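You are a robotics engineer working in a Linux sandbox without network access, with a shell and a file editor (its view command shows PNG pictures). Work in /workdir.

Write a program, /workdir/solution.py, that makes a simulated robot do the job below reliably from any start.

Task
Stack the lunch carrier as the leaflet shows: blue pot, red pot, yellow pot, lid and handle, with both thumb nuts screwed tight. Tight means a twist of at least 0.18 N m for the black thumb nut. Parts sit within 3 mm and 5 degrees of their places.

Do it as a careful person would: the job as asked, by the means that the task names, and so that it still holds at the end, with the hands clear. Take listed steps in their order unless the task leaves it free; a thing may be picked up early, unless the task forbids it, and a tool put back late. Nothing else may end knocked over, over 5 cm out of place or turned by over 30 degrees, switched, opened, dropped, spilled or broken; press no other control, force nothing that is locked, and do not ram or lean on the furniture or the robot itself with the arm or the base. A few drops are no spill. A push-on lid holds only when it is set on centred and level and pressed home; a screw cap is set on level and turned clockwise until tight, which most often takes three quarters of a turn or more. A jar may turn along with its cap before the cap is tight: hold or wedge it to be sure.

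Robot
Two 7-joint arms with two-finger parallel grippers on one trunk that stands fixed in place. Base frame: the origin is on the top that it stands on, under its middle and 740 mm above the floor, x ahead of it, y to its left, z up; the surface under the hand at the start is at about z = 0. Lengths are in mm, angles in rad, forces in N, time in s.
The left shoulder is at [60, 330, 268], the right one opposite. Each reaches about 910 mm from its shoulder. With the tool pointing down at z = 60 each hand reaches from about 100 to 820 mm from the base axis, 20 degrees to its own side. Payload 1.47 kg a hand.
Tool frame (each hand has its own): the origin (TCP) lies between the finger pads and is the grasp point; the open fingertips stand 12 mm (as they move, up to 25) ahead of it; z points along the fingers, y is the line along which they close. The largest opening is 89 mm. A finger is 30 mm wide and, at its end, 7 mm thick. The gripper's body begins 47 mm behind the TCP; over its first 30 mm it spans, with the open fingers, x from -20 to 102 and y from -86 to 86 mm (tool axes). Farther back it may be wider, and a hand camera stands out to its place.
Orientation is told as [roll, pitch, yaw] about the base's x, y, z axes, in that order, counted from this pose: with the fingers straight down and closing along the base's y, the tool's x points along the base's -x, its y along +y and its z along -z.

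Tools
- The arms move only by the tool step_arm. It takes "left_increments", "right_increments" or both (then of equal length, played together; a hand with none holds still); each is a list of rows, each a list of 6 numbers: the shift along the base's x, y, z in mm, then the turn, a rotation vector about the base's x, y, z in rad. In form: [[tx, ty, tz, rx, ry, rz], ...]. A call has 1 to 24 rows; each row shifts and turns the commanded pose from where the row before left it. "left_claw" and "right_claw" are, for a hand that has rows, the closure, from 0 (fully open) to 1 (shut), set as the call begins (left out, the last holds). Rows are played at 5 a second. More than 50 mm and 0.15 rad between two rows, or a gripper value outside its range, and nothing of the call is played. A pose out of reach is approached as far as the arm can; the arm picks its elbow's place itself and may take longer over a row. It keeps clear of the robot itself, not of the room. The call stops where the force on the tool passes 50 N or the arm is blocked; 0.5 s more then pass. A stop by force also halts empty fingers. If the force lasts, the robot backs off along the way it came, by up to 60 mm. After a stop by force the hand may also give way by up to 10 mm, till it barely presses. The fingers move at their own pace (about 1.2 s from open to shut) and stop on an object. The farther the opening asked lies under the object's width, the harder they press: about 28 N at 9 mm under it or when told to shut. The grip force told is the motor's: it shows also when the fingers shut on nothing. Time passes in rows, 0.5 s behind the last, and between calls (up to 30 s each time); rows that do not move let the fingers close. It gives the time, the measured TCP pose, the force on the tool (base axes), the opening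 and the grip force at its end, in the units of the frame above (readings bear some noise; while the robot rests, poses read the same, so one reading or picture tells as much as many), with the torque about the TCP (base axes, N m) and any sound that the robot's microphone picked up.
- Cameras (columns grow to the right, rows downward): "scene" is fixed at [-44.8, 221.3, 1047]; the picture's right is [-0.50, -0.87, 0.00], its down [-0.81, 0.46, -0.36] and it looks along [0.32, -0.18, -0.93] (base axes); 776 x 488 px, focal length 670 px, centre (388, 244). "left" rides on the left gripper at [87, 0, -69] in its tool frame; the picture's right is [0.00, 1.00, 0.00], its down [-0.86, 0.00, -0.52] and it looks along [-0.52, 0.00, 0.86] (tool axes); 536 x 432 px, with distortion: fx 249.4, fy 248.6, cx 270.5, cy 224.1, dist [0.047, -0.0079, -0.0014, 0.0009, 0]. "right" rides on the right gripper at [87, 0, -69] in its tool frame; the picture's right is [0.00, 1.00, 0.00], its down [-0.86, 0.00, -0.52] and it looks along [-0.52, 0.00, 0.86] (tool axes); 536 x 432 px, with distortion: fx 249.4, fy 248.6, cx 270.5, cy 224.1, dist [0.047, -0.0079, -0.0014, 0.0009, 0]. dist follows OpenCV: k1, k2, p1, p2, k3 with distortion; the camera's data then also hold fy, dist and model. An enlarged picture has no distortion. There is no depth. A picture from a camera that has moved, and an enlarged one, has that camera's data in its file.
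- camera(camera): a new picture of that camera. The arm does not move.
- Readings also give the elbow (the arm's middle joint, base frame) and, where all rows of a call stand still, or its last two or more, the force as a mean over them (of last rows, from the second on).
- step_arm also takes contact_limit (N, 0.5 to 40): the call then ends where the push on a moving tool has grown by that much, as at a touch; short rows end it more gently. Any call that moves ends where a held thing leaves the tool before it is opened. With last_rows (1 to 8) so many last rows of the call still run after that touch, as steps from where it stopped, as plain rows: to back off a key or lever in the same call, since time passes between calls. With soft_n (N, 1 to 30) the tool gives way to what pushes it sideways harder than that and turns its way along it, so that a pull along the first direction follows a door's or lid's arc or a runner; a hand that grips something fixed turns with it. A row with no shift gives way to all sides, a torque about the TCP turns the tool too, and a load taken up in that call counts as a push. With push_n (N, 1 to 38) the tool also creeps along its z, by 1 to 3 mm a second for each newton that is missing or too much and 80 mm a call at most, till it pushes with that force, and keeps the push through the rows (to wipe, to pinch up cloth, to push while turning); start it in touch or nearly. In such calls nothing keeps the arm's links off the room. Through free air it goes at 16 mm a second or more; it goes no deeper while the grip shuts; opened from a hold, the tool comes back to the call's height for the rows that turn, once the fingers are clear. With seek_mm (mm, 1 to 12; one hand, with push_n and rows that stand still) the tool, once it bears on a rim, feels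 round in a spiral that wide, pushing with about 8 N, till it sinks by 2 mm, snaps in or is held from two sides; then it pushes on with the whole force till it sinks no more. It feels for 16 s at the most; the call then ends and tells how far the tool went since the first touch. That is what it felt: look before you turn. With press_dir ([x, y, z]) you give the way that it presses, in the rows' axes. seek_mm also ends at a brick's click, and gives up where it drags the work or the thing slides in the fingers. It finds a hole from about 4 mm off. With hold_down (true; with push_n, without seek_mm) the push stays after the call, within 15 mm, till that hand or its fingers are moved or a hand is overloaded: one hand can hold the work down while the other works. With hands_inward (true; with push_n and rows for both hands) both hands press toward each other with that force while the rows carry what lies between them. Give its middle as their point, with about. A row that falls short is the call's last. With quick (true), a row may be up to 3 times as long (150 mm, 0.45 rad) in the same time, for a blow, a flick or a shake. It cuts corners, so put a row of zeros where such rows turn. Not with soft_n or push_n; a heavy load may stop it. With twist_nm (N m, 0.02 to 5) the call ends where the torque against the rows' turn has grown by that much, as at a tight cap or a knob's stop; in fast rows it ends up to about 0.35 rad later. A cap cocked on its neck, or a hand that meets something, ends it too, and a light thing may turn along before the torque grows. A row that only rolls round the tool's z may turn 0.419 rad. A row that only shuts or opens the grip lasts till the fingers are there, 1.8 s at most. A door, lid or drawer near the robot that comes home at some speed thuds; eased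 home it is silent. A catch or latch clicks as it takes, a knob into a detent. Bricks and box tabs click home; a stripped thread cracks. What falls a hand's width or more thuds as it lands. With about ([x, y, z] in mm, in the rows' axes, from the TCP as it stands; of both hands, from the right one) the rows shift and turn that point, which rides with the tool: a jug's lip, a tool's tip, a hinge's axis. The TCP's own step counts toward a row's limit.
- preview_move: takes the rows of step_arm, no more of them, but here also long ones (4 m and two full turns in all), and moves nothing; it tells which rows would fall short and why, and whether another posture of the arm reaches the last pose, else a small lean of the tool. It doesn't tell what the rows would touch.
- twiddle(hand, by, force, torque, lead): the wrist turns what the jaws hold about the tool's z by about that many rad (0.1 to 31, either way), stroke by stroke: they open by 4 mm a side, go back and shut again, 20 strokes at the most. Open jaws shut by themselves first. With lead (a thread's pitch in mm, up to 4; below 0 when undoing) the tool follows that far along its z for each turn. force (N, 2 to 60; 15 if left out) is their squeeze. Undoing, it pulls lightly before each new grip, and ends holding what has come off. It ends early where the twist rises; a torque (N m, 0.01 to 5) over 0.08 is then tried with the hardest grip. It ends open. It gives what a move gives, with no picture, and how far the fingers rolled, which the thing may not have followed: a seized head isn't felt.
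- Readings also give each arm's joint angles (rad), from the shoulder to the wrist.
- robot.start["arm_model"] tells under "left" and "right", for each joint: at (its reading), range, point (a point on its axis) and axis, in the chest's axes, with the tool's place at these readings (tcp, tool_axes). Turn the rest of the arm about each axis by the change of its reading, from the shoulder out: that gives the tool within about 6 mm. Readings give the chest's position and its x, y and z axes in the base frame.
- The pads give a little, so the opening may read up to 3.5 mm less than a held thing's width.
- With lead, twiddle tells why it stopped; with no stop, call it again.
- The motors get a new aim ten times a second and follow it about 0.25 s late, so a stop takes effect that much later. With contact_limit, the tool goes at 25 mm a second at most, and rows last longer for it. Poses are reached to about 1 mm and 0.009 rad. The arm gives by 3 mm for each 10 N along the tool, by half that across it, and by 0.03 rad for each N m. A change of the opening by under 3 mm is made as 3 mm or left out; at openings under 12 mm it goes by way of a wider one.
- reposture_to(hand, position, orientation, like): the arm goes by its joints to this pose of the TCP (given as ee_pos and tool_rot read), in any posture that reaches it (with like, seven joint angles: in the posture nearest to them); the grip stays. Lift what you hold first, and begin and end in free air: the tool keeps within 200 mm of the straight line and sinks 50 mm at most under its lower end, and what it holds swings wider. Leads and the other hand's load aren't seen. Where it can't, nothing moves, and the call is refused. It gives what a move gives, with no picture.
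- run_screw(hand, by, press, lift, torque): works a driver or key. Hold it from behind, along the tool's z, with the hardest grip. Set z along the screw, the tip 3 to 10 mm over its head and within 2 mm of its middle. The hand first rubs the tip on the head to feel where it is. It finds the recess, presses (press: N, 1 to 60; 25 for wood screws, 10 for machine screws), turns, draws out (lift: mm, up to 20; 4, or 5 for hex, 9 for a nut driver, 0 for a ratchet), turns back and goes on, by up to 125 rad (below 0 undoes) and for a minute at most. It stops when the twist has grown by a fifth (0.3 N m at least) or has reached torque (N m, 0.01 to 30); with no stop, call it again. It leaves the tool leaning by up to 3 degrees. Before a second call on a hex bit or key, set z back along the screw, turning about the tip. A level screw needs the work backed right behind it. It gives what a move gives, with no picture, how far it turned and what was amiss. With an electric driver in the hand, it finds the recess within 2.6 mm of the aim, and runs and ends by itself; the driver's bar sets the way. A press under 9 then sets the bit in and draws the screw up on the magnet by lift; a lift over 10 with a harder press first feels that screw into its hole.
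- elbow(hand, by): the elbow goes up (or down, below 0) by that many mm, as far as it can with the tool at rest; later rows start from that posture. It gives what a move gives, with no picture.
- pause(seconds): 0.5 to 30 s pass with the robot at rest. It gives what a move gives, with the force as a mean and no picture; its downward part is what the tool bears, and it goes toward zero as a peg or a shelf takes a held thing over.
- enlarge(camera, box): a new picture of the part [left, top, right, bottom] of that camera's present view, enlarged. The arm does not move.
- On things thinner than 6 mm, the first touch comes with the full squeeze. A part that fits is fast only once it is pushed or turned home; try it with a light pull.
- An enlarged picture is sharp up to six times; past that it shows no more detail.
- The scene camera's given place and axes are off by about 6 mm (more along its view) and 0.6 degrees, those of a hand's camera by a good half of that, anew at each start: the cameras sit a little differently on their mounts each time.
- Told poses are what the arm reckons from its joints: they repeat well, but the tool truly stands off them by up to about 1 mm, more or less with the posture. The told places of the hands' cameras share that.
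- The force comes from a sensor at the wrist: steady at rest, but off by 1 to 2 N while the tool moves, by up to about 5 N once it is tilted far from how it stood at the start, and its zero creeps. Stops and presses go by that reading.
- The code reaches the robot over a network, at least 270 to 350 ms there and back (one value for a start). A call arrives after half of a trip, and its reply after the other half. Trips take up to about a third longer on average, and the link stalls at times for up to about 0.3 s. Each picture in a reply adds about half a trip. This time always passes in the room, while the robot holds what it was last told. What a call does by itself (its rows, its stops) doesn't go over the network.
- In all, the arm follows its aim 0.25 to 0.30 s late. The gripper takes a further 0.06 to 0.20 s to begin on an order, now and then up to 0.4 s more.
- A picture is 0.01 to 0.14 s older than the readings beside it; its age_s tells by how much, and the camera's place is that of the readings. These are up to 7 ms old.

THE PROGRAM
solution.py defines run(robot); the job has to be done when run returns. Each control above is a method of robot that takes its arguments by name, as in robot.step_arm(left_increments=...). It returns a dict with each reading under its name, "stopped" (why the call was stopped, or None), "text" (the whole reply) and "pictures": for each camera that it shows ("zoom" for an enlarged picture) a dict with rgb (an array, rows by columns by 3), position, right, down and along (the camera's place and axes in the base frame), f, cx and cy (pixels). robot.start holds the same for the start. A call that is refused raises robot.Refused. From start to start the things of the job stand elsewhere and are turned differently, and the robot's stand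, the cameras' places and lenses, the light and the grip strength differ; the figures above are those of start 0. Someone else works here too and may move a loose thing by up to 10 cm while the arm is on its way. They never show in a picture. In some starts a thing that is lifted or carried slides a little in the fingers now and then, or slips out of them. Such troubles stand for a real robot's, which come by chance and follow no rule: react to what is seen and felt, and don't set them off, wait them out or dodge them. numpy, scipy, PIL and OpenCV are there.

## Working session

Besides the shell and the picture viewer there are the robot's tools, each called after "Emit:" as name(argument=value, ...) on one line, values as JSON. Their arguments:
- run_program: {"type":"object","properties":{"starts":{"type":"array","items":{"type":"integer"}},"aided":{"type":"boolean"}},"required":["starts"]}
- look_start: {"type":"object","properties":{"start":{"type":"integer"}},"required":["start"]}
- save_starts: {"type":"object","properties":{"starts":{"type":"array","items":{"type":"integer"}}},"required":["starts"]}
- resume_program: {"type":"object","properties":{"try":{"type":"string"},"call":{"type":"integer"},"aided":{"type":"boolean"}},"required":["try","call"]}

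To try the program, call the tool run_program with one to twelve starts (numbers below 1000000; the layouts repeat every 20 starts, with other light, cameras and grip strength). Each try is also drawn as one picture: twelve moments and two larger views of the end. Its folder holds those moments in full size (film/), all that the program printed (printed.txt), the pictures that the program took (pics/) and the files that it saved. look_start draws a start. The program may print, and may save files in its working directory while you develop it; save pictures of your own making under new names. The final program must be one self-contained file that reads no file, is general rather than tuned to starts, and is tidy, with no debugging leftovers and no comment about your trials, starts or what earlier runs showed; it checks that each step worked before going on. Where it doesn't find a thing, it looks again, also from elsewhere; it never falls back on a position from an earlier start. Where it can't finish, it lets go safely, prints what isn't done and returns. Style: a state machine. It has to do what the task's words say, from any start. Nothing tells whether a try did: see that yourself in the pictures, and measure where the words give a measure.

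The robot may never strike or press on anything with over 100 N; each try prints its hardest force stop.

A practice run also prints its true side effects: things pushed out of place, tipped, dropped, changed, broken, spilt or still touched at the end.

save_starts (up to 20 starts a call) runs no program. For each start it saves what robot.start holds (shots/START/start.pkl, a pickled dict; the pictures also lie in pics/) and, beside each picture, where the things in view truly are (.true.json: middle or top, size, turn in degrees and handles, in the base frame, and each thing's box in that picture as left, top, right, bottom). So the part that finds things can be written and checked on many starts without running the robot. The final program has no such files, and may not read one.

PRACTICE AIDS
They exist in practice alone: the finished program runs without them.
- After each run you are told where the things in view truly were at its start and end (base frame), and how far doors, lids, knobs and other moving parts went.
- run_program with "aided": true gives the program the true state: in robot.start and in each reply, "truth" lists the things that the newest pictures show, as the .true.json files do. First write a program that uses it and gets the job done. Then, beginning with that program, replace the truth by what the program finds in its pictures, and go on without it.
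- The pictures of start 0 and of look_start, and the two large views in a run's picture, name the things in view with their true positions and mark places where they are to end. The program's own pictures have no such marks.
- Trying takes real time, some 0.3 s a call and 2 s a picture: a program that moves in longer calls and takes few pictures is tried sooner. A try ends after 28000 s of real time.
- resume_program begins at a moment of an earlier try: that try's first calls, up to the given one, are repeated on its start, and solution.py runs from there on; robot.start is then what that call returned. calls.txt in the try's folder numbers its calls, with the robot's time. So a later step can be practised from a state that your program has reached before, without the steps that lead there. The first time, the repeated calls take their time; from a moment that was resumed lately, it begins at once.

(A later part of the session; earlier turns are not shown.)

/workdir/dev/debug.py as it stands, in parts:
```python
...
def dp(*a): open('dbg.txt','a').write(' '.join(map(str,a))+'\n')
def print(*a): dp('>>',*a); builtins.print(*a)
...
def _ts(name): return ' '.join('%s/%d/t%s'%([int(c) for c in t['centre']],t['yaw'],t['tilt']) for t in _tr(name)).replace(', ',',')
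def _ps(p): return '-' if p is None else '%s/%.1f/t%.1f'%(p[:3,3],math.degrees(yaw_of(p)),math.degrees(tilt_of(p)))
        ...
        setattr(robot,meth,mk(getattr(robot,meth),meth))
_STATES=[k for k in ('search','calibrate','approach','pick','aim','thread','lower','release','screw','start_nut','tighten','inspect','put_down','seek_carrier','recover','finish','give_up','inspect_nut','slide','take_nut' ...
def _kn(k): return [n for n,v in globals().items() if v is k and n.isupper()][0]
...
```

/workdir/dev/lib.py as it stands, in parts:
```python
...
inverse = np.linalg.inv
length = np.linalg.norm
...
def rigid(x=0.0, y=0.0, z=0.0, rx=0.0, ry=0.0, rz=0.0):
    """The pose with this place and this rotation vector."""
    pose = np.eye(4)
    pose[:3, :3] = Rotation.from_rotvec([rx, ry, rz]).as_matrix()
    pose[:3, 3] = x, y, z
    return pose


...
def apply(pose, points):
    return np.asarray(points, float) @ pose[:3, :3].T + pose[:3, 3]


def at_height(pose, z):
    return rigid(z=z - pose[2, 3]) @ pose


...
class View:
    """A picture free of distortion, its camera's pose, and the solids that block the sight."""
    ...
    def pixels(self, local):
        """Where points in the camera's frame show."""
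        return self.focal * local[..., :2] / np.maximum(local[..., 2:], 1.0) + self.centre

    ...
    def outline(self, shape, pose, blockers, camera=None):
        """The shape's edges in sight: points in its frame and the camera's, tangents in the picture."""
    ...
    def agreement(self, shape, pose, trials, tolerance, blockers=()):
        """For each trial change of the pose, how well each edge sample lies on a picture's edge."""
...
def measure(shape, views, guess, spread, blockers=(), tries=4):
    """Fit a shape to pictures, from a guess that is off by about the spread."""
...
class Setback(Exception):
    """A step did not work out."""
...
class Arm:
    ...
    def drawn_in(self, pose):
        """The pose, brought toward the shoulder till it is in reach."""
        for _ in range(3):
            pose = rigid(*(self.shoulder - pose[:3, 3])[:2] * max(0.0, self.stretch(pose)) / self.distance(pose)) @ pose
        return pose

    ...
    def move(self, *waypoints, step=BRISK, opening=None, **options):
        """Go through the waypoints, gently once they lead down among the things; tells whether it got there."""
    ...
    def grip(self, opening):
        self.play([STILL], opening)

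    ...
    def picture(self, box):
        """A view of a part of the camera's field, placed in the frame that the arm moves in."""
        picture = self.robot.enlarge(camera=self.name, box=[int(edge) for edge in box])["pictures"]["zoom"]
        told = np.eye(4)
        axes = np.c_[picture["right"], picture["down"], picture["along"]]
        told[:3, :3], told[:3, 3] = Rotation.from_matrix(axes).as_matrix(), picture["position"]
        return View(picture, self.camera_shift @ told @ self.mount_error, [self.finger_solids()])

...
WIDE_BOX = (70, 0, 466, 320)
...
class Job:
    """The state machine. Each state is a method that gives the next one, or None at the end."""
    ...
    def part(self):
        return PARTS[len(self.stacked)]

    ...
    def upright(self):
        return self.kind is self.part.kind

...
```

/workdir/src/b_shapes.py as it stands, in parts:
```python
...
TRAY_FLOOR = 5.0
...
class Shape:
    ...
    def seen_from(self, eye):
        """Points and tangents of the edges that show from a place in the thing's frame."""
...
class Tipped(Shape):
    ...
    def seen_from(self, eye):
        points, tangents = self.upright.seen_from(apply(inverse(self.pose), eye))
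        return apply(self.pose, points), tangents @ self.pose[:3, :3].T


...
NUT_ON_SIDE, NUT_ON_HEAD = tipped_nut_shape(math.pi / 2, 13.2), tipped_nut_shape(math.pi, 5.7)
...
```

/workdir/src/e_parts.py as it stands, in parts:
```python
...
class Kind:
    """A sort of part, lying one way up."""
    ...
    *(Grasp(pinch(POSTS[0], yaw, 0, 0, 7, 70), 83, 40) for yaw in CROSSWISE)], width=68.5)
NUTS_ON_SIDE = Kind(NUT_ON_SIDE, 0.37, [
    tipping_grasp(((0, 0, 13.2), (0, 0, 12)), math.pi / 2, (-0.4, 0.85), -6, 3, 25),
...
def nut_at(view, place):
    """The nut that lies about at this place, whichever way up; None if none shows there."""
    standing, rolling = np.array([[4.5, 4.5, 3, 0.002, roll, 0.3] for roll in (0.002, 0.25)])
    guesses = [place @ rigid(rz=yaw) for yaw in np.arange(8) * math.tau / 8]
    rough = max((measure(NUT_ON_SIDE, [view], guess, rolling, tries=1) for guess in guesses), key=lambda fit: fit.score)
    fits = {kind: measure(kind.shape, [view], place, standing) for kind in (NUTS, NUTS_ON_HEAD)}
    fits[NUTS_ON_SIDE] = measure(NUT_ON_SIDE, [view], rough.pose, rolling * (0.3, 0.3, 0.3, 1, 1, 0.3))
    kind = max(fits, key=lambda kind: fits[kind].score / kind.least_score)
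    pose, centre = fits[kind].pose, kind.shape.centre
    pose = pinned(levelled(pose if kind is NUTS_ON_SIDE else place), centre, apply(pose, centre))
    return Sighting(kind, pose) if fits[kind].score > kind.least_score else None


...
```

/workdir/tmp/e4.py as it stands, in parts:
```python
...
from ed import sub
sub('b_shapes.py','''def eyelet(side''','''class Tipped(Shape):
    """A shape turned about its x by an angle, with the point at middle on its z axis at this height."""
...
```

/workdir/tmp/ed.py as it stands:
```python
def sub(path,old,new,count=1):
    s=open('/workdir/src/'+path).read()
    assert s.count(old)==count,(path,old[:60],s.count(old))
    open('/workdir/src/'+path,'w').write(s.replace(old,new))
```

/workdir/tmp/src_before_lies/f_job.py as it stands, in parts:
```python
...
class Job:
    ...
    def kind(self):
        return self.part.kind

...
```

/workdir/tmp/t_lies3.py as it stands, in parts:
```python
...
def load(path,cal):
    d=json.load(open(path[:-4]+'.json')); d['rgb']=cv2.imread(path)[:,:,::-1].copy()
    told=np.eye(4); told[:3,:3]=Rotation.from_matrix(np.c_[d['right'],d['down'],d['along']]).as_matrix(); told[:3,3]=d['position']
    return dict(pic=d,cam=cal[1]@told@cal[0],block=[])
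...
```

```bash
cd /workdir && cat > tmp/t_ov.py <<'E'
exec(open('/workdir/tmp/t_lies3.py').read().split("if __name__")[0])
cal=pickle.load(open(sorted(glob.glob('runs/029_start41/state_*'))[1],'rb'))['arms']['right']
D=[(load('runs/029_start41/pics/405_zoom.png',cal),rigid(312,-70,5.9,rz=math.radians(65.8)))]
Z=[d for d in pickle.load(open('/workdir/runs/028_start58/shots.pkl','rb')) if d['tag']=='zoom']
c=[t for t in Z[4]['truth'] if 'nut' in t['name'] and t['tilt']>40][0]['centre']
D.append((Z[4],rigid(c[0]-3,c[1]+4,4,rz=math.radians(-118))))
Z=[d for d in pickle.load(open('/workdir/runs/027_start41/shots.pkl','rb')) if d['tag']=='sidezoom']
c=[t for t in Z[0]['truth'] if 'nut' in t['name'] and t['tilt']>40][0]['centre']
D.append((Z[0],rigid(c[0]+2,c[1],5,rz=math.radians(90))))
ims=[]
for d,g in D:
    v=View(d['pic'],d['cam'],d['block']); f=measure(NUT_ON_SIDE,[v],g,np.array([1.5,1.5,1.5,.002,.25,.1]),tries=8); print(f.score,f.shown,f.pose[:3,3])
    px=v.pixels(v.outline(NUT_ON_SIDE,f.pose,())[1]); ag=v.agreement(NUT_ON_SIDE,f.pose,np.zeros((1,6)),0.5)[0]
    c=px.mean(0); k=400/(np.ptp(px,axis=0).max()*1.4); M=np.array([[k,0,200-k*c[0]],[0,k,200-k*c[1]]])
    im=cv2.warpAffine((255*(d['pic']['rgb'][:,:,::-1]/255.)**0.6).astype(np.uint8),M,(400,400))
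    for (u,w),a in zip((px-c)*k+200,ag): cv2.circle(im,(int(u),int(w)),2,(0,255,0) if a>0.3 else (0,0,255),-1)
    ims.append(im)
cv2.imwrite('tmp/a.png',np.hstack(ims))
E
python tmp/t_ov.py
```

```text
0.41236436 176 [310.8 -73.    6.8]
0.37110516 192 [ 385.4 -211.7    4.3]
0.43054792 180 [ 336.7 -101.2    7. ]
```

View /workdir/tmp/a.png

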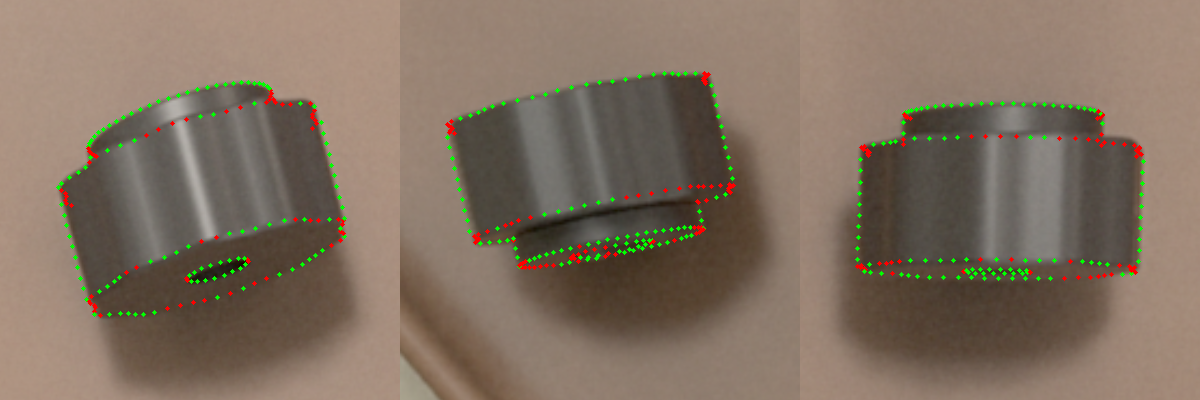

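```bash
cd /workdir && cat > tmp/e1.py <<'E'
import sys; sys.path.insert(0,'/workdir/tmp')
from ed import sub
sub('b_shapes.py','''        points, tangents = self.upright.seen_from(apply(inverse(self.pose), eye))
        return apply(self.pose, points), tangents @ self.pose[:3, :3].T
''','''        eye = apply(inverse(self.pose), eye)
        points, tangents = self.upright.seen_from(eye)
        across = abs(tangents @ eye) < 0.8 * length(eye)
        return apply(self.pose, points[across]), tangents[across] @ self.pose[:3, :3].T
''')
E
python tmp/e1.py && dev/build.sh && python tmp/t_lies3.py && python tmp/t_top.py
```

```text
41invzoom | up 0.68 head 0.62 side 0.25 | [0.7 0.6 2.6] 0 1.9s
41f1close | up 0.69 head 0.71 side 0.41 | [ 0.5 -0.3  1.7] 0 2.0s
41sidezoom | up 0.25 head 0.24 side 0.59 | [ 1.7 -0.5  7.8] 90 1.9s
41side1 | up 0.35 head 0.30 side 0.62 | [1.5 0.3 4. ] 90 2.0s
41side-1 | up 0.35 head 0.33 side 0.69 | [1.7 0.3 8.8] 90 2.0s
41f2close | up 0.32 head 0.31 side 0.63 | [2.  0.3 6.2] 90 2.3s
41upzoom | up 0.75 head 0.40 side 0.31 | [0.5 0.8 1.5] 0 1.8s
58zoom | up 0.22 head 0.21 side 0.66 | [-4.7  2.2  3.7] -119 1.9s
58zoom | up 0.26 head 0.24 side 0.67 | [-6.5  1.9  5.6] -119 1.8s
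58zoom | up 0.20 head 0.20 side 0.62 | [-5.5  3.2  4.2] -119 2.0s
58zoom | up 0.23 head 0.19 side 0.62 | [-3.8  3.1  4.1] -118 2.0s
58zoom | up 0.26 head 0.18 side 0.44 | [-4.1  3.5  0.3] 61 1.9s
58zoom | up 0.21 head 0.19 side 0.62 | [-3.4  3.9  1.4] -119 1.8s
58zoom | up 0.20 head 0.19 side 0.62 | [-5.4  1.9  5.5] -119 1.7s
58zoom | up 0.21 head 0.19 side 0.60 | [-4.3  2.3  2.4] -116 1.7s
405_zoom.png | up 0.28 head 0.19 side 0.49 | [-0.7  0.4  2.6] 64 1.6s
416_zoom.png | up 0.33 head 0.30 side 0.65 | [0.3 0.1 6.3] 65 1.8s
423_zoom.png | up 0.26 head 0.17 side 0.47 | [-1.7  1.   0.6] 64 1.5s
433_zoom.png | up 0.33 head 0.29 side 0.64 | [0.1 0.3 6. ] 65 1.6s
441_zoom.png | up 0.29 head 0.18 side 0.55 | [-0.3  0.2  4.9] 65 1.3s
452_zoom.png | up 0.32 head 0.28 side 0.64 | [-0.   0.3  6.1] 65 1.6s
468_zoom.png | up 0.02 head 0.02 side 0.23 | None 1.2s
40w *0.51 0.35 0.27 | 40w *0.48 0.26 0.25 | 40w *0.48 0.30 0.27 | 40w 0.35 0.33 0.33 | 40w  | 40w *0.53 0.34 0.31 | 40w *0.52 0.29 0.29 | 40w *0.57 0.31 0.31 | 40h *0.59 0.32 0.24 | 40h *0.60 0.38 0.32 | 40h *0.61 0.30 0.30 | 40h *0.61 0.28 0.28 | 56w *0.52 0.33 0.30 | 56w *0.54 0.28 0.28 | 56w *0.50 0.28 0.26 | 56w 0.34 0.33 0.32 | 56w 0.30 0.30 0.27 | 56w *0.48 0.28 0.28 | 56w *0.48 0.29 0.29 | 56w *0.58 0.27 0.27 | 56h *0.64 0.31 0.24 | 56h *0.60 0.32 0.30 | 56h *0.61 0.34 0.34 | 56h *0.63 0.25 0.25 | 58w *0.43 0.29 0.27 | 58w *0.45 0.28 0.25 | 58w *0.42 0.28 0.28 | 58w *0.56 0.34 0.33 | 58w *0.58 0.26 0.26 | 58w *0.38 0.26 0.23 | 58w *0.53 0.29 0.29 | 58w *0.45 0.27 0.27 | 58h *0.64 0.33 0.27 | 58h *0.63 0.38 0.27 | 58h *0.61 0.41 0.27 | 58h *0.66 0.31 0.30
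```

```bash
cd /workdir && cat > tmp/e1.py <<'E'
import sys; sys.path.insert(0,'/workdir/tmp')
from ed import sub
sub('e_parts.py','Kind(NUT_ON_SIDE, 0.37,','Kind(NUT_ON_SIDE, 0.42,')
sub('e_parts.py','''    standing, rolling = np.array(''','''    place = at_height(place, TRAY_FLOOR / 2)
    standing, rolling = np.array(''')
E
python tmp/e1.py; sed -i "s/'lower','release','screw'/'lower','screw'/" dev/debug.py
cat > dev/x_drop.py <<'E'

# practice only: let go of some parts in mid-carry to exercise the recovery
_pick=Job.pick; DROP={}
def _pick2(self):
    if not DROP:
        rnd=np.random.default_rng(int(abs(sum(self.robot.start['left_ee_pos']))*10)+int(self.robot.start['pictures']['left']['rgb'].sum()))
        DROP.update(rnd=rnd,todo={4,5,6}|({3} if rnd.random()<0.5 else set())); dp('drops',DROP['todo'])
    nxt=_pick(self); n=len(self.stacked); rnd=DROP['rnd']; arm=self.arm
    if n in DROP['todo'] and self.upright and self.held is not None:
        DROP['todo'].discard(n)
        up=arm.drawn_in(at_height(arm.pose,rnd.uniform(90,290)))
        arm.move(up,step=20)
        if up[2,3]>250:
            to=rigid(*(self.frame-up)[:2,3]*rnd.uniform(0,0.4))@up
            arm.move(to,step=20)
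        dp('   DROP at',arm.pose[:3,3]); arm.grip(self.kind.width+6); arm.grip(0); arm.picture(WIDE_BOX)
        raise Setback('dropped on purpose')
    return nxt
_pick2.__name__='pick'; Job.pick=_pick2
_sv=Job.survey
def _sv2(self,lookout):
    r=_sv(self,lookout)
    if len(self.stacked)>=3: dp('   survey',tuple(lookout)[:3],'found',[_kn(k)+_ps(p) for k,p in r or ()],'true',_ts(self.part.name))
    return r
Job.survey=_sv2
E
dev/build.sh dev/debug.py dev/x_drop.py
```

```text
(no output)
```

Emit:
run_program(starts=[20,22,24,26,27,30,33,35], aided=true)

```text
start 20: the program ran to its end; ended at 1459 s after 711 calls; force stops 0; side effects: vianda lid was dropped, not set down; vianda handle was dropped, not set down; picture: runs/030_start20/film.png
truly, at the start (base frame, mm): lunch carrier frame middle [363.0, 185.0, 88.0], turned -141.0 degrees; blue lunch pot middle [421.0, 484.0, 27.0], turned -82.0 degrees; red lunch pot middle [428.0, -59.0, 27.0], turned -91.0 degrees; yellow lunch pot middle [276.0, 464.0, 27.0], turned -82.0 degrees; white lunch pot lid middle [281.0, -27.0, 21.0], turned -91.0 degrees; carrying handle middle [372.0, -186.0, 41.0], turned -1.0 degrees; black thumb nut middle [185.0, -162.0, 8.0], turned -170.0 degrees; black thumb nut middle [290.0, -126.0, 13.0], turned 79.0 degrees; lunch carrier leaflet middle [635.0, 192.0, 133.0], turned -91.0 degrees; brown parts tray middle [355.0, -87.0, 9.0], turned -91.0 degrees; brown parts tray middle [349.0, 474.0, 7.0], turned -82.0 degrees
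truly, at the end (base frame, mm): lunch carrier frame middle [371.0, 185.0, 88.0], turned -151.0 degrees; blue lunch pot middle [371.0, 186.0, 28.0], turned -152.0 degrees; red lunch pot middle [371.0, 186.0, 68.0], turned -152.0 degrees; yellow lunch pot middle [371.0, 186.0, 108.0], turned -151.0 degrees; white lunch pot lid middle [372.0, 187.0, 140.0], turned -82.0 degrees; carrying handle middle [371.0, 186.0, 162.0], turned 29.0 degrees; black thumb nut middle [436.0, 221.0, 169.0], turned -117.0 degrees; black thumb nut middle [306.0, 150.0, 170.0], turned 163.0 degrees; brown parts tray middle [349.0, 474.0, 7.0], turned -82.0 degrees
lid: dropped on purpose
handle: dropped on purpose
handle: the hand did not get where it was to go
nut: dropped on purpose
nut: dropped on purpose
nut: it is out of reach
The carrier is stacked and both nuts are tight.

start 22: the program ran to its end; ended at 1631 s after 702 calls; force stops 0; side effects: vianda lid was dropped, not set down; vianda handle was dropped, not set down; picture: runs/030_start22/film.png
truly, at the start (base frame, mm): lunch carrier frame middle [385.0, 207.0, 88.0], turned -66.0 degrees; blue lunch pot middle [435.0, 464.0, 27.0], turned -94.0 degrees; red lunch pot middle [443.0, -35.0, 27.0], turned -90.0 degrees; yellow lunch pot middle [289.0, 474.0, 27.0], turned -94.0 degrees; white lunch pot lid middle [295.0, -7.0, 21.0], turned -90.0 degrees; carrying handle middle [390.0, -163.0, 41.0], turned 0.0 degrees; black thumb nut middle [258.0, -157.0, 13.0], turned 118.0 degrees; black thumb nut middle [166.0, -167.0, 8.0], turned -80.0 degrees; lunch carrier leaflet middle [635.0, 195.0, 133.0], turned -90.0 degrees; brown parts tray middle [370.0, -65.0, 9.0], turned -90.0 degrees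; brown parts tray middle [362.0, 469.0, 7.0], turned -94.0 degrees
truly, at the end (base frame, mm): lunch carrier frame middle [385.0, 206.0, 88.0], turned -82.0 degrees; blue lunch pot middle [385.0, 206.0, 28.0], turned 98.0 degrees; red lunch pot middle [386.0, 206.0, 68.0], turned -82.0 degrees; yellow lunch pot middle [385.0, 205.0, 108.0], turned -82.0 degrees; white lunch pot lid middle [385.0, 205.0, 140.0], turned -94.0 degrees; carrying handle middle [385.0, 206.0, 162.0], turned 98.0 degrees; black thumb nut middle [374.0, 279.0, 169.0], turned 30.0 degrees; black thumb nut middle [396.0, 133.0, 170.0], turned -127.0 degrees; brown parts tray middle [362.0, 469.0, 7.0], turned -94.0 degrees
blue pot: the hand did not get where it was to go
lid: dropped on purpose
lid: the hand did not get where it was to go
handle: dropped on purpose
nut: dropped on purpose
nut: dropped on purpose
The carrier is stacked and both nuts are tight.

start 24: the program ran to its end; ended at 851 s after 612 calls; force stops 0; side effects: vianda nut is still touched; vianda lid was dropped, not set down; vianda handle was dropped, not set down; picture: runs/030_start24/film.png
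truly, at the start (base frame, mm): lunch carrier frame middle [387.0, 158.0, 88.0], turned 27.0 degrees; blue lunch pot middle [426.0, 410.0, 27.0], turned -95.0 degrees; red lunch pot middle [430.0, -101.0, 27.0], turned -87.0 degrees; yellow lunch pot middle [281.0, 423.0, 27.0], turned -95.0 degrees; white lunch pot lid middle [281.0, -81.0, 21.0], turned -87.0 degrees; carrying handle middle [384.0, -232.0, 41.0], turned 3.0 degrees; black thumb nut middle [285.0, -199.0, 13.0], turned -85.0 degrees; black thumb nut middle [196.0, -211.0, 8.0], turned -134.0 degrees; brown parts tray middle [359.0, -135.0, 9.0], turned -87.0 degrees; lunch carrier leaflet middle [632.0, 128.0, 133.0], turned -90.0 degrees; brown parts tray middle [354.0, 417.0, 7.0], turned -95.0 degrees
truly, at the end (base frame, mm): lunch carrier frame middle [387.0, 158.0, 88.0], turned 27.0 degrees; blue lunch pot middle [388.0, 157.0, 28.0], turned -153.0 degrees; red lunch pot middle [387.0, 159.0, 68.0], turned -153.0 degrees; yellow lunch pot middle [388.0, 158.0, 108.0], turned 28.0 degrees; white lunch pot lid middle [388.0, 158.0, 140.0], turned -68.0 degrees; carrying handle middle [388.0, 158.0, 162.0], turned 27.0 degrees; black thumb nut middle [285.0, -199.0, 13.0], turned -85.0 degrees; black thumb nut middle [157.0, -315.0, 8.0], turned 96.0 degrees; brown parts tray middle [359.0, -135.0, 9.0], turned -87.0 degrees; brown parts tray middle [354.0, 417.0, 7.0], turned -95.0 degrees
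lid: dropped on purpose
handle: dropped on purpose
nut: dropped on purpose
nut: the hand did not get where it was to go
nut: the hand did not get where it was to go
nut: the hand did not get where it was to go
nut: the hand did not get where it was to go
nut: the hand did not get where it was to go
nut: the hand did not get where it was to go
nut: the hand did not get where it was to go
nut: the hand did not get where it was to go
nut: the hand did not get where it was to go
nut: the hand did not get where it was to go
Not done: nut, nut, nut
nut: the hand did not get where it was to go
Not done: nut, nut, nut
nut: the hand did not get where it was to go

start 26: the program ran to its end; ended at 1459 s after 686 calls; force stops 0; side effects: none; picture: runs/030_start26/film.png
truly, at the start (base frame, mm): lunch carrier frame middle [364.0, 128.0, 88.0], turned 177.0 degrees; blue lunch pot middle [424.0, 376.0, 27.0], turned -95.0 degrees; red lunch pot middle [443.0, -85.0, 27.0], turned -90.0 degrees; yellow lunch pot middle [279.0, 388.0, 27.0], turned -95.0 degrees; white lunch pot lid middle [295.0, -57.0, 21.0], turned -90.0 degrees; carrying handle middle [390.0, -213.0, 41.0], turned 0.0 degrees; black thumb nut middle [242.0, -203.0, 13.0], turned 7.0 degrees; black thumb nut middle [157.0, -158.0, 8.0], turned 113.0 degrees; brown parts tray middle [370.0, -115.0, 9.0], turned -90.0 degrees; lunch carrier leaflet middle [635.0, 145.0, 133.0], turned -90.0 degrees
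truly, at the end (base frame, mm): lunch carrier frame middle [360.0, 128.0, 88.0], turned 173.0 degrees; blue lunch pot middle [361.0, 128.0, 28.0], turned -7.0 degrees; red lunch pot middle [361.0, 127.0, 68.0], turned -7.0 degrees; yellow lunch pot middle [361.0, 127.0, 108.0], turned 173.0 degrees; white lunch pot lid middle [360.0, 128.0, 140.0], turned -85.0 degrees; carrying handle middle [360.0, 128.0, 162.0], turned 173.0 degrees; black thumb nut middle [434.0, 118.0, 170.0], turned -101.0 degrees; black thumb nut middle [287.0, 137.0, 169.0], turned -51.0 degrees; brown parts tray middle [352.0, 382.0, 7.0], turned -95.0 degrees
lid: the fingers missed it
handle: dropped on purpose
nut: dropped on purpose
nut: it is out of reach
nut: it is not where it was
nut: dropped on purpose
The carrier is stacked and both nuts are tight.

start 27: the program ran to its end; ended at 1482 s after 668 calls; force stops 0; side effects: vianda handle was dropped, not set down; vianda lid was dropped, not set down; vianda pot yellow was dropped, not set down; picture: runs/030_start27/film.png
truly, at the start (base frame, mm): lunch carrier frame middle [312.0, 148.0, 88.0], turned 11.0 degrees; blue lunch pot middle [416.0, 406.0, 27.0], turned -87.0 degrees; red lunch pot middle [443.0, -85.0, 27.0], turned -90.0 degrees; yellow lunch pot middle [270.0, 397.0, 27.0], turned -87.0 degrees; white lunch pot lid middle [295.0, -57.0, 21.0], turned -90.0 degrees; carrying handle middle [390.0, -213.0, 41.0], turned 0.0 degrees; black thumb nut middle [320.0, -155.0, 13.0], turned -90.0 degrees; black thumb nut middle [116.0, -208.0, 8.0], turned -104.0 degrees; brown parts tray middle [370.0, -115.0, 9.0], turned -90.0 degrees; lunch carrier leaflet middle [635.0, 145.0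, 133.0], turned -90.0 degrees; brown parts tray middle [343.0, 402.0, 7.0], turned -87.0 degrees
truly, at the end (base frame, mm): lunch carrier frame middle [310.0, 147.0, 88.0], turned 10.0 degrees; blue lunch pot middle [311.0, 147.0, 28.0], turned 10.0 degrees; red lunch pot middle [311.0, 147.0, 68.0], turned 10.0 degrees; yellow lunch pot middle [311.0, 147.0, 108.0], turned -171.0 degrees; white lunch pot lid middle [311.0, 147.0, 140.0], turned -72.0 degrees; carrying handle middle [310.0, 147.0, 162.0], turned -171.0 degrees; black thumb nut middle [237.0, 135.0, 170.0], turned -179.0 degrees; black thumb nut middle [383.0, 160.0, 169.0], turned 115.0 degrees; brown parts tray middle [342.0, 402.0, 7.0], turned -87.0 degrees
yellow pot: the hand did not get where it was to go
yellow pot: the hand did not get where it was to go
lid: dropped on purpose
handle: dropped on purpose
handle: the hand did not get where it was to go
nut: dropped on purpose
nut: it is not where it was
nut: dropped on purpose
The carrier is stacked and both nuts are tight.

start 30: the program ran to its end; ended at 1468 s after 751 calls; force stops 0; side effects: none; picture: runs/030_start30/film.png
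truly, at the start (base frame, mm): lunch carrier frame middle [319.0, 157.0, 88.0], turned 97.0 degrees; blue lunch pot middle [418.0, 430.0, 27.0], turned -88.0 degrees; red lunch pot middle [443.0, -85.0, 27.0], turned -90.0 degrees; yellow lunch pot middle [272.0, 425.0, 27.0], turned -88.0 degrees; white lunch pot lid middle [295.0, -57.0, 21.0], turned -90.0 degrees; carrying handle middle [390.0, -213.0, 41.0], turned 0.0 degrees; black thumb nut middle [246.0, -171.0, 13.0], turned -81.0 degrees; black thumb nut middle [138.0, -172.0, 8.0], turned 81.0 degrees; brown parts tray middle [370.0, -115.0, 9.0], turned -90.0 degrees; lunch carrier leaflet middle [635.0, 145.0, 133.0], turned -90.0 degrees; brown parts tray middle [345.0, 428.0, 7.0], turned -88.0 degrees
truly, at the end (base frame, mm): lunch carrier frame middle [317.0, 159.0, 88.0], turned 95.0 degrees; blue lunch pot middle [317.0, 159.0, 28.0], turned -85.0 degrees; red lunch pot middle [317.0, 160.0, 68.0], turned -85.0 degrees; yellow lunch pot middle [318.0, 159.0, 108.0], turned 95.0 degrees; white lunch pot lid middle [318.0, 160.0, 140.0], turned -71.0 degrees; carrying handle middle [317.0, 159.0, 162.0], turned -85.0 degrees; black thumb nut middle [311.0, 233.0, 169.0], turned 148.0 degrees; black thumb nut middle [324.0, 85.0, 170.0], turned -114.0 degrees; brown parts tray middle [345.0, 428.0, 7.0], turned -88.0 degrees
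lid: dropped on purpose
handle: dropped on purpose
nut: dropped on purpose
nut: it is out of reach
nut: the hand did not get where it was to go
nut: it is out of reach
nut: dropped on purpose
The carrier is stacked and both nuts are tight.

start 33: the program ran to its end; ended at 1270 s after 456 calls; force stops 0; side effects: none; picture: runs/030_start33/film.png
truly, at the start (base frame, mm): lunch carrier frame middle [351.0, 151.0, 88.0], turned -6.0 degrees; blue lunch pot middle [427.0, 403.0, 27.0], turned -85.0 degrees; red lunch pot middle [443.0, -85.0, 27.0], turned -90.0 degrees; yellow lunch pot middle [281.0, 391.0, 27.0], turned -85.0 degrees; white lunch pot lid middle [295.0, -57.0, 21.0], turned -90.0 degrees; carrying handle middle [390.0, -213.0, 41.0], turned 0.0 degrees; black thumb nut middle [154.0, -154.0, 8.0], turned -79.0 degrees; brown parts tray middle [370.0, -115.0, 9.0], turned -90.0 degrees; lunch carrier leaflet middle [635.0, 145.0, 133.0], turned -90.0 degrees; brown parts tray middle [354.0, 397.0, 7.0], turned -85.0 degrees
truly, at the end (base frame, mm): lunch carrier frame middle [351.0, 151.0, 88.0], turned -6.0 degrees; blue lunch pot middle [351.0, 152.0, 28.0], turned 174.0 degrees; red lunch pot middle [351.0, 152.0, 68.0], turned -6.0 degrees; yellow lunch pot middle [352.0, 151.0, 108.0], turned 174.0 degrees; white lunch pot lid middle [352.0, 152.0, 140.0], turned -67.0 degrees; brown parts tray middle [354.0, 397.0, 7.0], turned -85.0 degrees
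lid: dropped on purpose
handle: dropped on purpose
handle: it is not to be seen
handle: it is not to be seen
handle: it is not to be seen
handle: it is not to be seen
handle: it is not to be seen
handle: it is not to be seen
handle: it is not to be seen
handle: it is not to be seen
handle: it is not to be seen
handle: it is not to be seen
handle: it is not to be seen
Not done: handle, nut, nut, nut

start 35: the program ran to its end; ended at 1394 s after 619 calls; force stops 1, the hardest at 50 N; side effects: none; picture: runs/030_start35/film.png
truly, at the start (base frame, mm): lunch carrier frame middle [421.0, 153.0, 88.0], turned -53.0 degrees; blue lunch pot middle [431.0, 414.0, 27.0], turned -94.0 degrees; red lunch pot middle [443.0, -85.0, 27.0], turned -90.0 degrees; yellow lunch pot middle [275.0, 483.0, 27.0], turned 112.0 degrees; white lunch pot lid middle [295.0, -57.0, 21.0], turned -90.0 degrees; carrying handle middle [390.0, -213.0, 41.0], turned 0.0 degrees; black thumb nut middle [181.0, -230.0, 8.0], turned -162.0 degrees; black thumb nut middle [179.0, -112.0, 8.0], turned -168.0 degrees; brown parts tray middle [370.0, -115.0, 9.0], turned -90.0 degrees; lunch carrier leaflet middle [635.0, 145.0, 133.0], turned -90.0 degrees; brown parts tray middle [358.0, 419.0, 7.0], turned -94.0 degrees
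truly, at the end (base frame, mm): lunch carrier frame middle [415.0, 158.0, 88.0], turned -55.0 degrees; blue lunch pot middle [416.0, 158.0, 28.0], turned -55.0 degrees; red lunch pot middle [414.0, 159.0, 68.0], turned -55.0 degrees; yellow lunch pot middle [416.0, 158.0, 108.0], turned 125.0 degrees; white lunch pot lid middle [415.0, 159.0, 140.0], turned -85.0 degrees; carrying handle middle [415.0, 159.0, 162.0], turned 125.0 degrees; black thumb nut middle [305.0, -147.0, 13.0], turned -132.0 degrees; black thumb nut middle [373.0, 219.0, 169.0], turned -169.0 degrees; brown parts tray middle [358.0, 419.0, 7.0], turned -94.0 degrees
handle: dropped on purpose
nut: dropped on purpose
nut: it is out of reach
nut: it is not where it was
nut: it is not where it was
nut: it is not where it was
nut: dropped on purpose
nut: it is not where it was
Not done: nut, nut
```

```bash
cd /workdir; grep -v "tw " runs/030_start27/dbg.txt | cut -c1-170 | awk '/search yellow/{p=1} /search lid/{exit} p{print}'; echo; grep -v "tw " runs/030_start22/dbg.txt | cut -c1-170 | awk '/pick blue/{p=1} /search red/{exit} p{print}' | head -20
```

```text
217s search yellow pot 
225s approach yellow pot 
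   extra {'left hand out of reach, approached as far as the arm can': 'row 1'}
   grasp left open 24 lean 0.00 yaw -1.51 
   m25 POT [270.1 397.1   5.3]/93.4/t0.1 sc 0.74 n 198  
   true frame [312,148,88]/11/t0 part [270,397,27]/-87/t0
247s pick yellow pot 
   m26 POT [274.2 397.7  36. ]/93.0/t4.5 sc 0.73 n 169  
   slid [ 0.7  3.6  5.1 -4.6 -0.   0.3] held [  0.2 -50.2  53.9] open 6.8
257s aim yellow pot 
   extra {'heard': 'thud'}
   ! step_arm stopped in row 8 (left hand): the held thing left the tool;  [324.1, 391.1, 331.3] [-0.2, 0.7, 0.2] 0.0
   true frame [312,148,88]/11/t0 part [383,401,27]/-89/t0
>> yellow pot: the hand did not get where it was to go
260s recover yellow pot 
264s inspect yellow pot 
   m27 POT [317.8 149.4  58.4]/-165.4/t10.3 sc 0.34 n 261  
   m28 POT [313.2 146.8  46.6]/-168.9/t0.5 sc 0.53 n 264  
   true frame [312,148,88]/11/t0 part [383,401,27]/-89/t0
268s search yellow pot 
279s approach yellow pot 
   extra {'left hand out of reach, approached as far as the arm can': 'row 1'}
   grasp left open 24 lean 0.00 yaw -1.55 
   m29 POT [383.2 400.5   5.1]/91.1/t0.1 sc 0.76 n 196  
   true frame [312,148,88]/11/t0 part [383,401,27]/-89/t0
300s pick yellow pot 
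   ! step_arm stopped in row 5 (left hand): the held thing left the tool;  [329.3, 399.5, 86.4] [-0.6, 1.0, 0.2] 0.0
>> yellow pot: the hand did not get where it was to go
309s recover yellow pot 
314s inspect yellow pot 
   m30 POT [305.7 152.6  64.1]/-169.0/t10.3 sc 0.32 n 266  
   m31 POT [313.2 146.8  46.6]/-168.8/t0.7 sc 0.53 n 264  
   true frame [312,148,88]/11/t0 part [383,400,27]/-89/t0
318s search yellow pot 
327s approach yellow pot 
   extra {'left hand out of reach, approached as far as the arm can': 'row 1'}
   grasp left open 24 lean 0.00 yaw 1.59 
   m32 POT [382.5 400.4   5. ]/90.9/t0.0 sc 0.74 n 198  
   true frame [312,148,88]/11/t0 part [383,400,27]/-89/t0
343s pick yellow pot 
   m33 POT [378.3 401.4  35.7]/91.2/t4.3 sc 0.73 n 167  
   slid [-0.5  3.1  3.3 -4.1  0.1 -0.3] held [ -0.2 -50.1  53. ] open 6.8
352s aim yellow pot 
   m34 carrier [313.  146.6   0.9]/11.2/t0.4 sc 0.51 n 489  
   m35 POT [311.2 147.3 179.7]/11.0/t0.3 sc 0.71 n 170  
   slid [-0.3 -0.5  0.2 -0.1 -0.1 -0.1] held [ -0.5 -50.5  53.2] open 6.8
   m36 FRAME [312.3 147.5   0.2]/10.9/t0.0 sc 0.52 n 304 [0.48, 0.6] 
   m37 POT [312.6 147.9 152. ]/11.0/t0.3 sc 0.71 n 171  
   slid [ 0.6  0.9  0.8 -0.1 -0.  -0. ] held [  0.1 -49.6  54. ] open 6.8
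   true frame [312,148,88]/11/t0 part [313,147,175]/-169/t0
370s thread yellow pot 
373s lower yellow pot 
   ! step_arm stopped in row 11 (left hand): the force on the tool changed [302.1, 200.4, 135.4] [-0.9, 1.0, -2.2] 6.8
   m38 POT [312.6 146.8  86.4]/11.0/t0.1 sc 0.67 n 170  
   slid [-0.5 -0.8 -0.7  0.1  0.   0.1] held [ -0.5 -50.4  53.3] open 6.8
386s inspect yellow pot 
   m39 POT [313.1 146.7  86.1]/10.9/t0.4 sc 0.56 n 249  
   true frame [312,148,88]/11/t0 part [313,147,108]/-169/t0

55s pick blue pot 
   m6 POT [431.5 464.3  36.1]/86.9/t4.6 sc 0.68 n 169  
   slid [ 0.5 -2.9  5.2  4.5  0.  -0.6] held [-0.5 50.4 55.6] open 6.8
65s aim blue pot 
   ! step_arm stopped in row 4 (left hand): the held thing left the tool;  [381.8, 468.2, 241.5] [-0.3, -0.2, -0.7] 0.0
   true frame [385,207,88]/-66/t0 part [397,466,27]/-87/t0
>> blue pot: the hand did not get where it was to go
68s recover blue pot 
72s inspect blue pot 
   m7 POT [385.9 214.7   6. ]/118.8/t1.1 sc 0.22 n 261  
   m8 POT [385.9 215.2   6.2]/114.4/t0.7 sc 0.23 n 259  
   m9 POT [384.9 201.6   9.5]/115.3/t23.4 sc 0.24 n 255  
   true frame [385,207,88]/-66/t0 part [397,466,27]/-87/t0
76s search blue pot 
91s approach blue pot 
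   extra {'left hand out of reach, approached as far as the arm can': 'row 1'}
   grasp left open 24 lean 0.00 yaw -1.52 
   m10 POT [397.4 465.    5.4]/93.1/t0.1 sc 0.71 n 198  
   true frame [385,207,88]/-66/t0 part [397,466,27]/-87/t0
112s pick blue pot 
```

```bash
cd /workdir && for s in 20 22 24 26 27 30 33 35; do echo "== $s"; grep -A2 "DROP at" runs/030_start$s/dbg.txt | grep -v "^--" | cut -c1-60 | grep -v "step_arm" | tr '\n' ' ' | sed 's/dropped on purpose/\n/g; s/  */ /g' | cut -c1-120; done; grep -l "held thing left" runs/02[0-3]_*/text.txt; grep -h "thud" runs/02[0-3]_*/dbg.txt | wc -l; awk '$1>245 && $1<262' runs/030_start27/log.txt | cut -c1-210
```

```text
== 20
 DROP at [280.7 -26.9 172.7] extra {'heard': 'thud'} >> lid: 
 DROP at [ 371.2 -185.9 228.4] >> handle: 
 444s recover handle DROP at [ 180.1 -161.3 239.7] extra {'heard': 'thud'} >> nut: 
 DROP at [ 288.4 -125.3 175.7] extra {'heard': 'thud'} >> nut: 
 
== 22
 DROP at [295.4 -7.6 178.9] extra {'heard': 'thud'} >> lid: 
 DROP at [ 389.9 -163. 250. ] extra {'heard': 'thud'} >> handle: 
 DROP at [ 112.4 -133.7 237.4] extra {'heard': 'thud'} >> nut: 
 DROP at [331.2 -71.6 161.4] extra {'heard': 'thud'} >> nut: 
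 
== 24
 DROP at [280.8 -81.3 232.9] extra {'heard': 'thud'} >> lid: 
 DROP at [ 385.1 -211.3 260.6] extra {'heard': 'thud'} >> handle: 
 DROP at [ 126.4 -143.3 220.7] extra {'heard': 'thud'} >> nut: 
 
== 26
 DROP at [ 390.3 -212.3 205.7] extra {'heard': 'thud'} >> handle: 
 DROP at [140.8 -88.4 256.8] extra {'heard': 'thud'} >> nut: 
 DROP at [ 288.4 -180.6 105. ] >> nut: 
 1121s recover nut 
== 27
 DROP at [293.5 -57.6 231.9] extra {'heard': 'thud'} >> lid: 
 DROP at [ 388.4 -213.2 175.6] extra {'heard': 'thud'} >> handle: 
 DROP at [ 133.5 -147.8 125.9] extra {'heard': 'thud'} >> nut: 
 DROP at [ 410.9 -154.9 92.6] >> nut: 
 1135s recover nut 
== 30
 DROP at [295.4 -56.9 182.9] extra {'heard': 'thud'} >> lid: 
 DROP at [ 378.7 -156.9 251.8] extra {'heard': 'thud'} >> handle: 
 DROP at [ 87.1 -131.1 219.3] extra {'heard': 'thud'} >> nut: 
 DROP at [158.8 -78.2 180.4] extra {'heard': 'thud'} >> nut: 
 
== 33
 DROP at [307.6 -12.9 268.2] extra {'heard': 'thud'} >> lid: 
 DROP at [ 389.6 -213.1 107.6] >> handle: 
 434s recover handle 
== 35
 DROP at [ 389.9 -213.3 103.3] >> handle: 
 393s recover handle DROP at [ 180.3 -166.3 122.2] extra {'heard': 'thud'} >> nut: 
 DROP at [ 305. -146.9 104.4] >> nut: 
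 1337s recover nut 
runs/022_start55/text.txt
runs/023_start41/text.txt
runs/023_start43/text.txt
runs/023_start54/text.txt
1
247.3 step_arm l n4 {'contact_limit': 8, 'left_claw': 0.73} | [324.7, 402.0, 106.9] [-0.003, 0.005, -1.517] F[-0.5, 0.4, 0.3] T[-0.07, -0.06, 0.0] op24.0 q3 0.34 q7 1.19 
250.2 step_arm l n1 {'contact_limit': 8} | [323.6, 400.3, 82.6] [0.004, 0.0, -1.508] F[-0.3, 0.6, 0.3] T[-0.1, -0.04, 0.0] op24.0 q3 0.36 q7 1.20 
253.1 step_arm l n10 {'contact_limit': 3} | [324.0, 400.6, 54.2] [0.0, -0.002, -1.517] F[-0.6, 0.5, 0.5] T[-0.07, -0.09, 0.01] op24.0 q3 0.38 q7 1.20 
254.8 step_arm l n1 {'left_claw': 1.0} | [323.8, 400.6, 54.1] [0.0, -0.002, -1.517] F[-1.0, 0.6, 0.6] T[-0.13, 0.05, 0.01] op6.8 q3 0.38 q7 1.20 
256.6 step_arm l n5 {} | [324.3, 400.2, 89.9] [0.0, -0.002, -1.519] F[-0.4, 0.4, -2.3] T[-0.06, -0.17, 0.0] op6.8 q3 0.35 q7 1.19 
260.1 step_arm l n24 {} | [324.1, 391.1, 331.3] [-0.004, -0.002, -1.648] F[-0.2, 0.7, 0.2] T[-0.1, -0.03, 0.0] op0.0 q3 0.22 q7 1.09 stopped in row 8 (left hand): the held thing left the tool; the commanded pos
261.6 step_arm l n1 {'left_claw': 0.77} | [324.0, 390.9, 331.2] [-0.004, 0.0, -1.649] F[-0.3, 0.8, 0.3] T[-0.12, -0.03, 0.0] op20.8 q3 0.22 q7 1.09 
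```

```bash
cd /workdir && ls runs | grep -E "start(22|27|43|29|41|54|55)$" | tr '\n' ' '; echo; for d in runs/0[123][0-9]_start*; do if [ -f $d/dbg.txt ]; then n=$(grep -c "held thing left" $d/dbg.txt); big=$(grep "slid" $d/dbg.txt | sed 's/\[/ /g; s/\]/ /g' | awk '{s=sqrt($2*$2+$3*$3+$4*$4); if (s>8.5) printf "%.0f ", s}'); gf=$(grep -o "left_grip_force: [0-9.]*" $d/text.txt 2>/dev/null | awk '{if($2>m)m=$2} END{print m}'); gr=$(grep -o "right_grip_force: [0-9.]*" $d/text.txt 2>/dev/null| awk '{if($2>m)m=$2} END{print m}'); [ -n "$gf" ] && echo "${d#runs/} left $n big [$big] grip $gf $gr"; fi; done | awk '{printf "%s; ", $0} END{print ""}' | sed 's/_start/:/g; s/big \[\] //g; s/left 0 //g'
```

```text
010_start22 010_start27 010_start29 017_start29 019_start29 020_start29 022_start41 022_start55 023_start41 023_start43 023_start54 024_start41 025_start41 026_start41 027_start41 029_start41 030_start22 030_start27 
017:20 grip 28.5 28.4; 017:29 grip 28.5 0.2; 019:20 left 1 grip 28.6 28.8; 019:29 big [10 10 ] grip 28.4 28.6; 020:21 big [31 ] grip 28.2 28.5; 020:23 grip 24.5 24.6; 020:25 grip 28.6 28.6; 020:29 grip 28.6 28.6; 020:31 grip 28.3 28.9; 020:32 grip 25.5 25.7; 020:34 grip 28.4 28.7; 020:37 grip 24.2 24.9; 021:32 grip 0.1 0.1; 022:41 grip 28.5 28.7; 022:42 grip 28.6 28.7; 022:44 grip 28.6 28.7; 022:45 grip 24.5 24.5; 022:46 grip 24.5 24.7; 022:47 grip 28.7 28.8; 022:48 grip 28.4 28.8; 022:49 big [10 ] grip 28.1 28.7; 022:50 grip 25.4 25.6; 022:52 grip 28.5 28.7; 022:53 grip 28.5 28.7; 022:55 left 1 big [16 ] grip 28.5 28.7; 023:40 grip 28.5 28.3; 023:41 left 1 grip 28.7 28.4; 023:43 left 3 big [34 24 ] grip 24.7 24.6; 023:45 grip 24.6 24.5; 023:49 grip 28.3 28.7; 023:51 grip 25.7 25.6; 023:53 grip 28.3 28.6; 023:54 left 1 grip 27.6 27.7; 023:56 grip 25.5 25.7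; 023:57 grip 25.6 25.5; 023:58 grip 26.7 26.6; 023:59 grip 25.4 25.8; 025:41 left 1 grip 0.2 22.9; 027:41 grip 0.2 28.2; 028:40 grip 0.2 28.3; 028:56 grip 0.3 25.5; 028:58 grip 0.2 26.4; 029:41 grip 28.7 28.4; 030:20 left 1 grip 28.6 28.8; 030:22 left 2 grip 28.5 28.7; 030:24 grip 28.2 28.5; 030:26 grip 28.5 28.7; 030:27 left 3 big [10 ] grip 28.3 28.9; 030:30 grip 28.4 28.6; 030:33 big [14 ] grip 28.4 28.6; 030:35 grip 25.4 25.6; 
```

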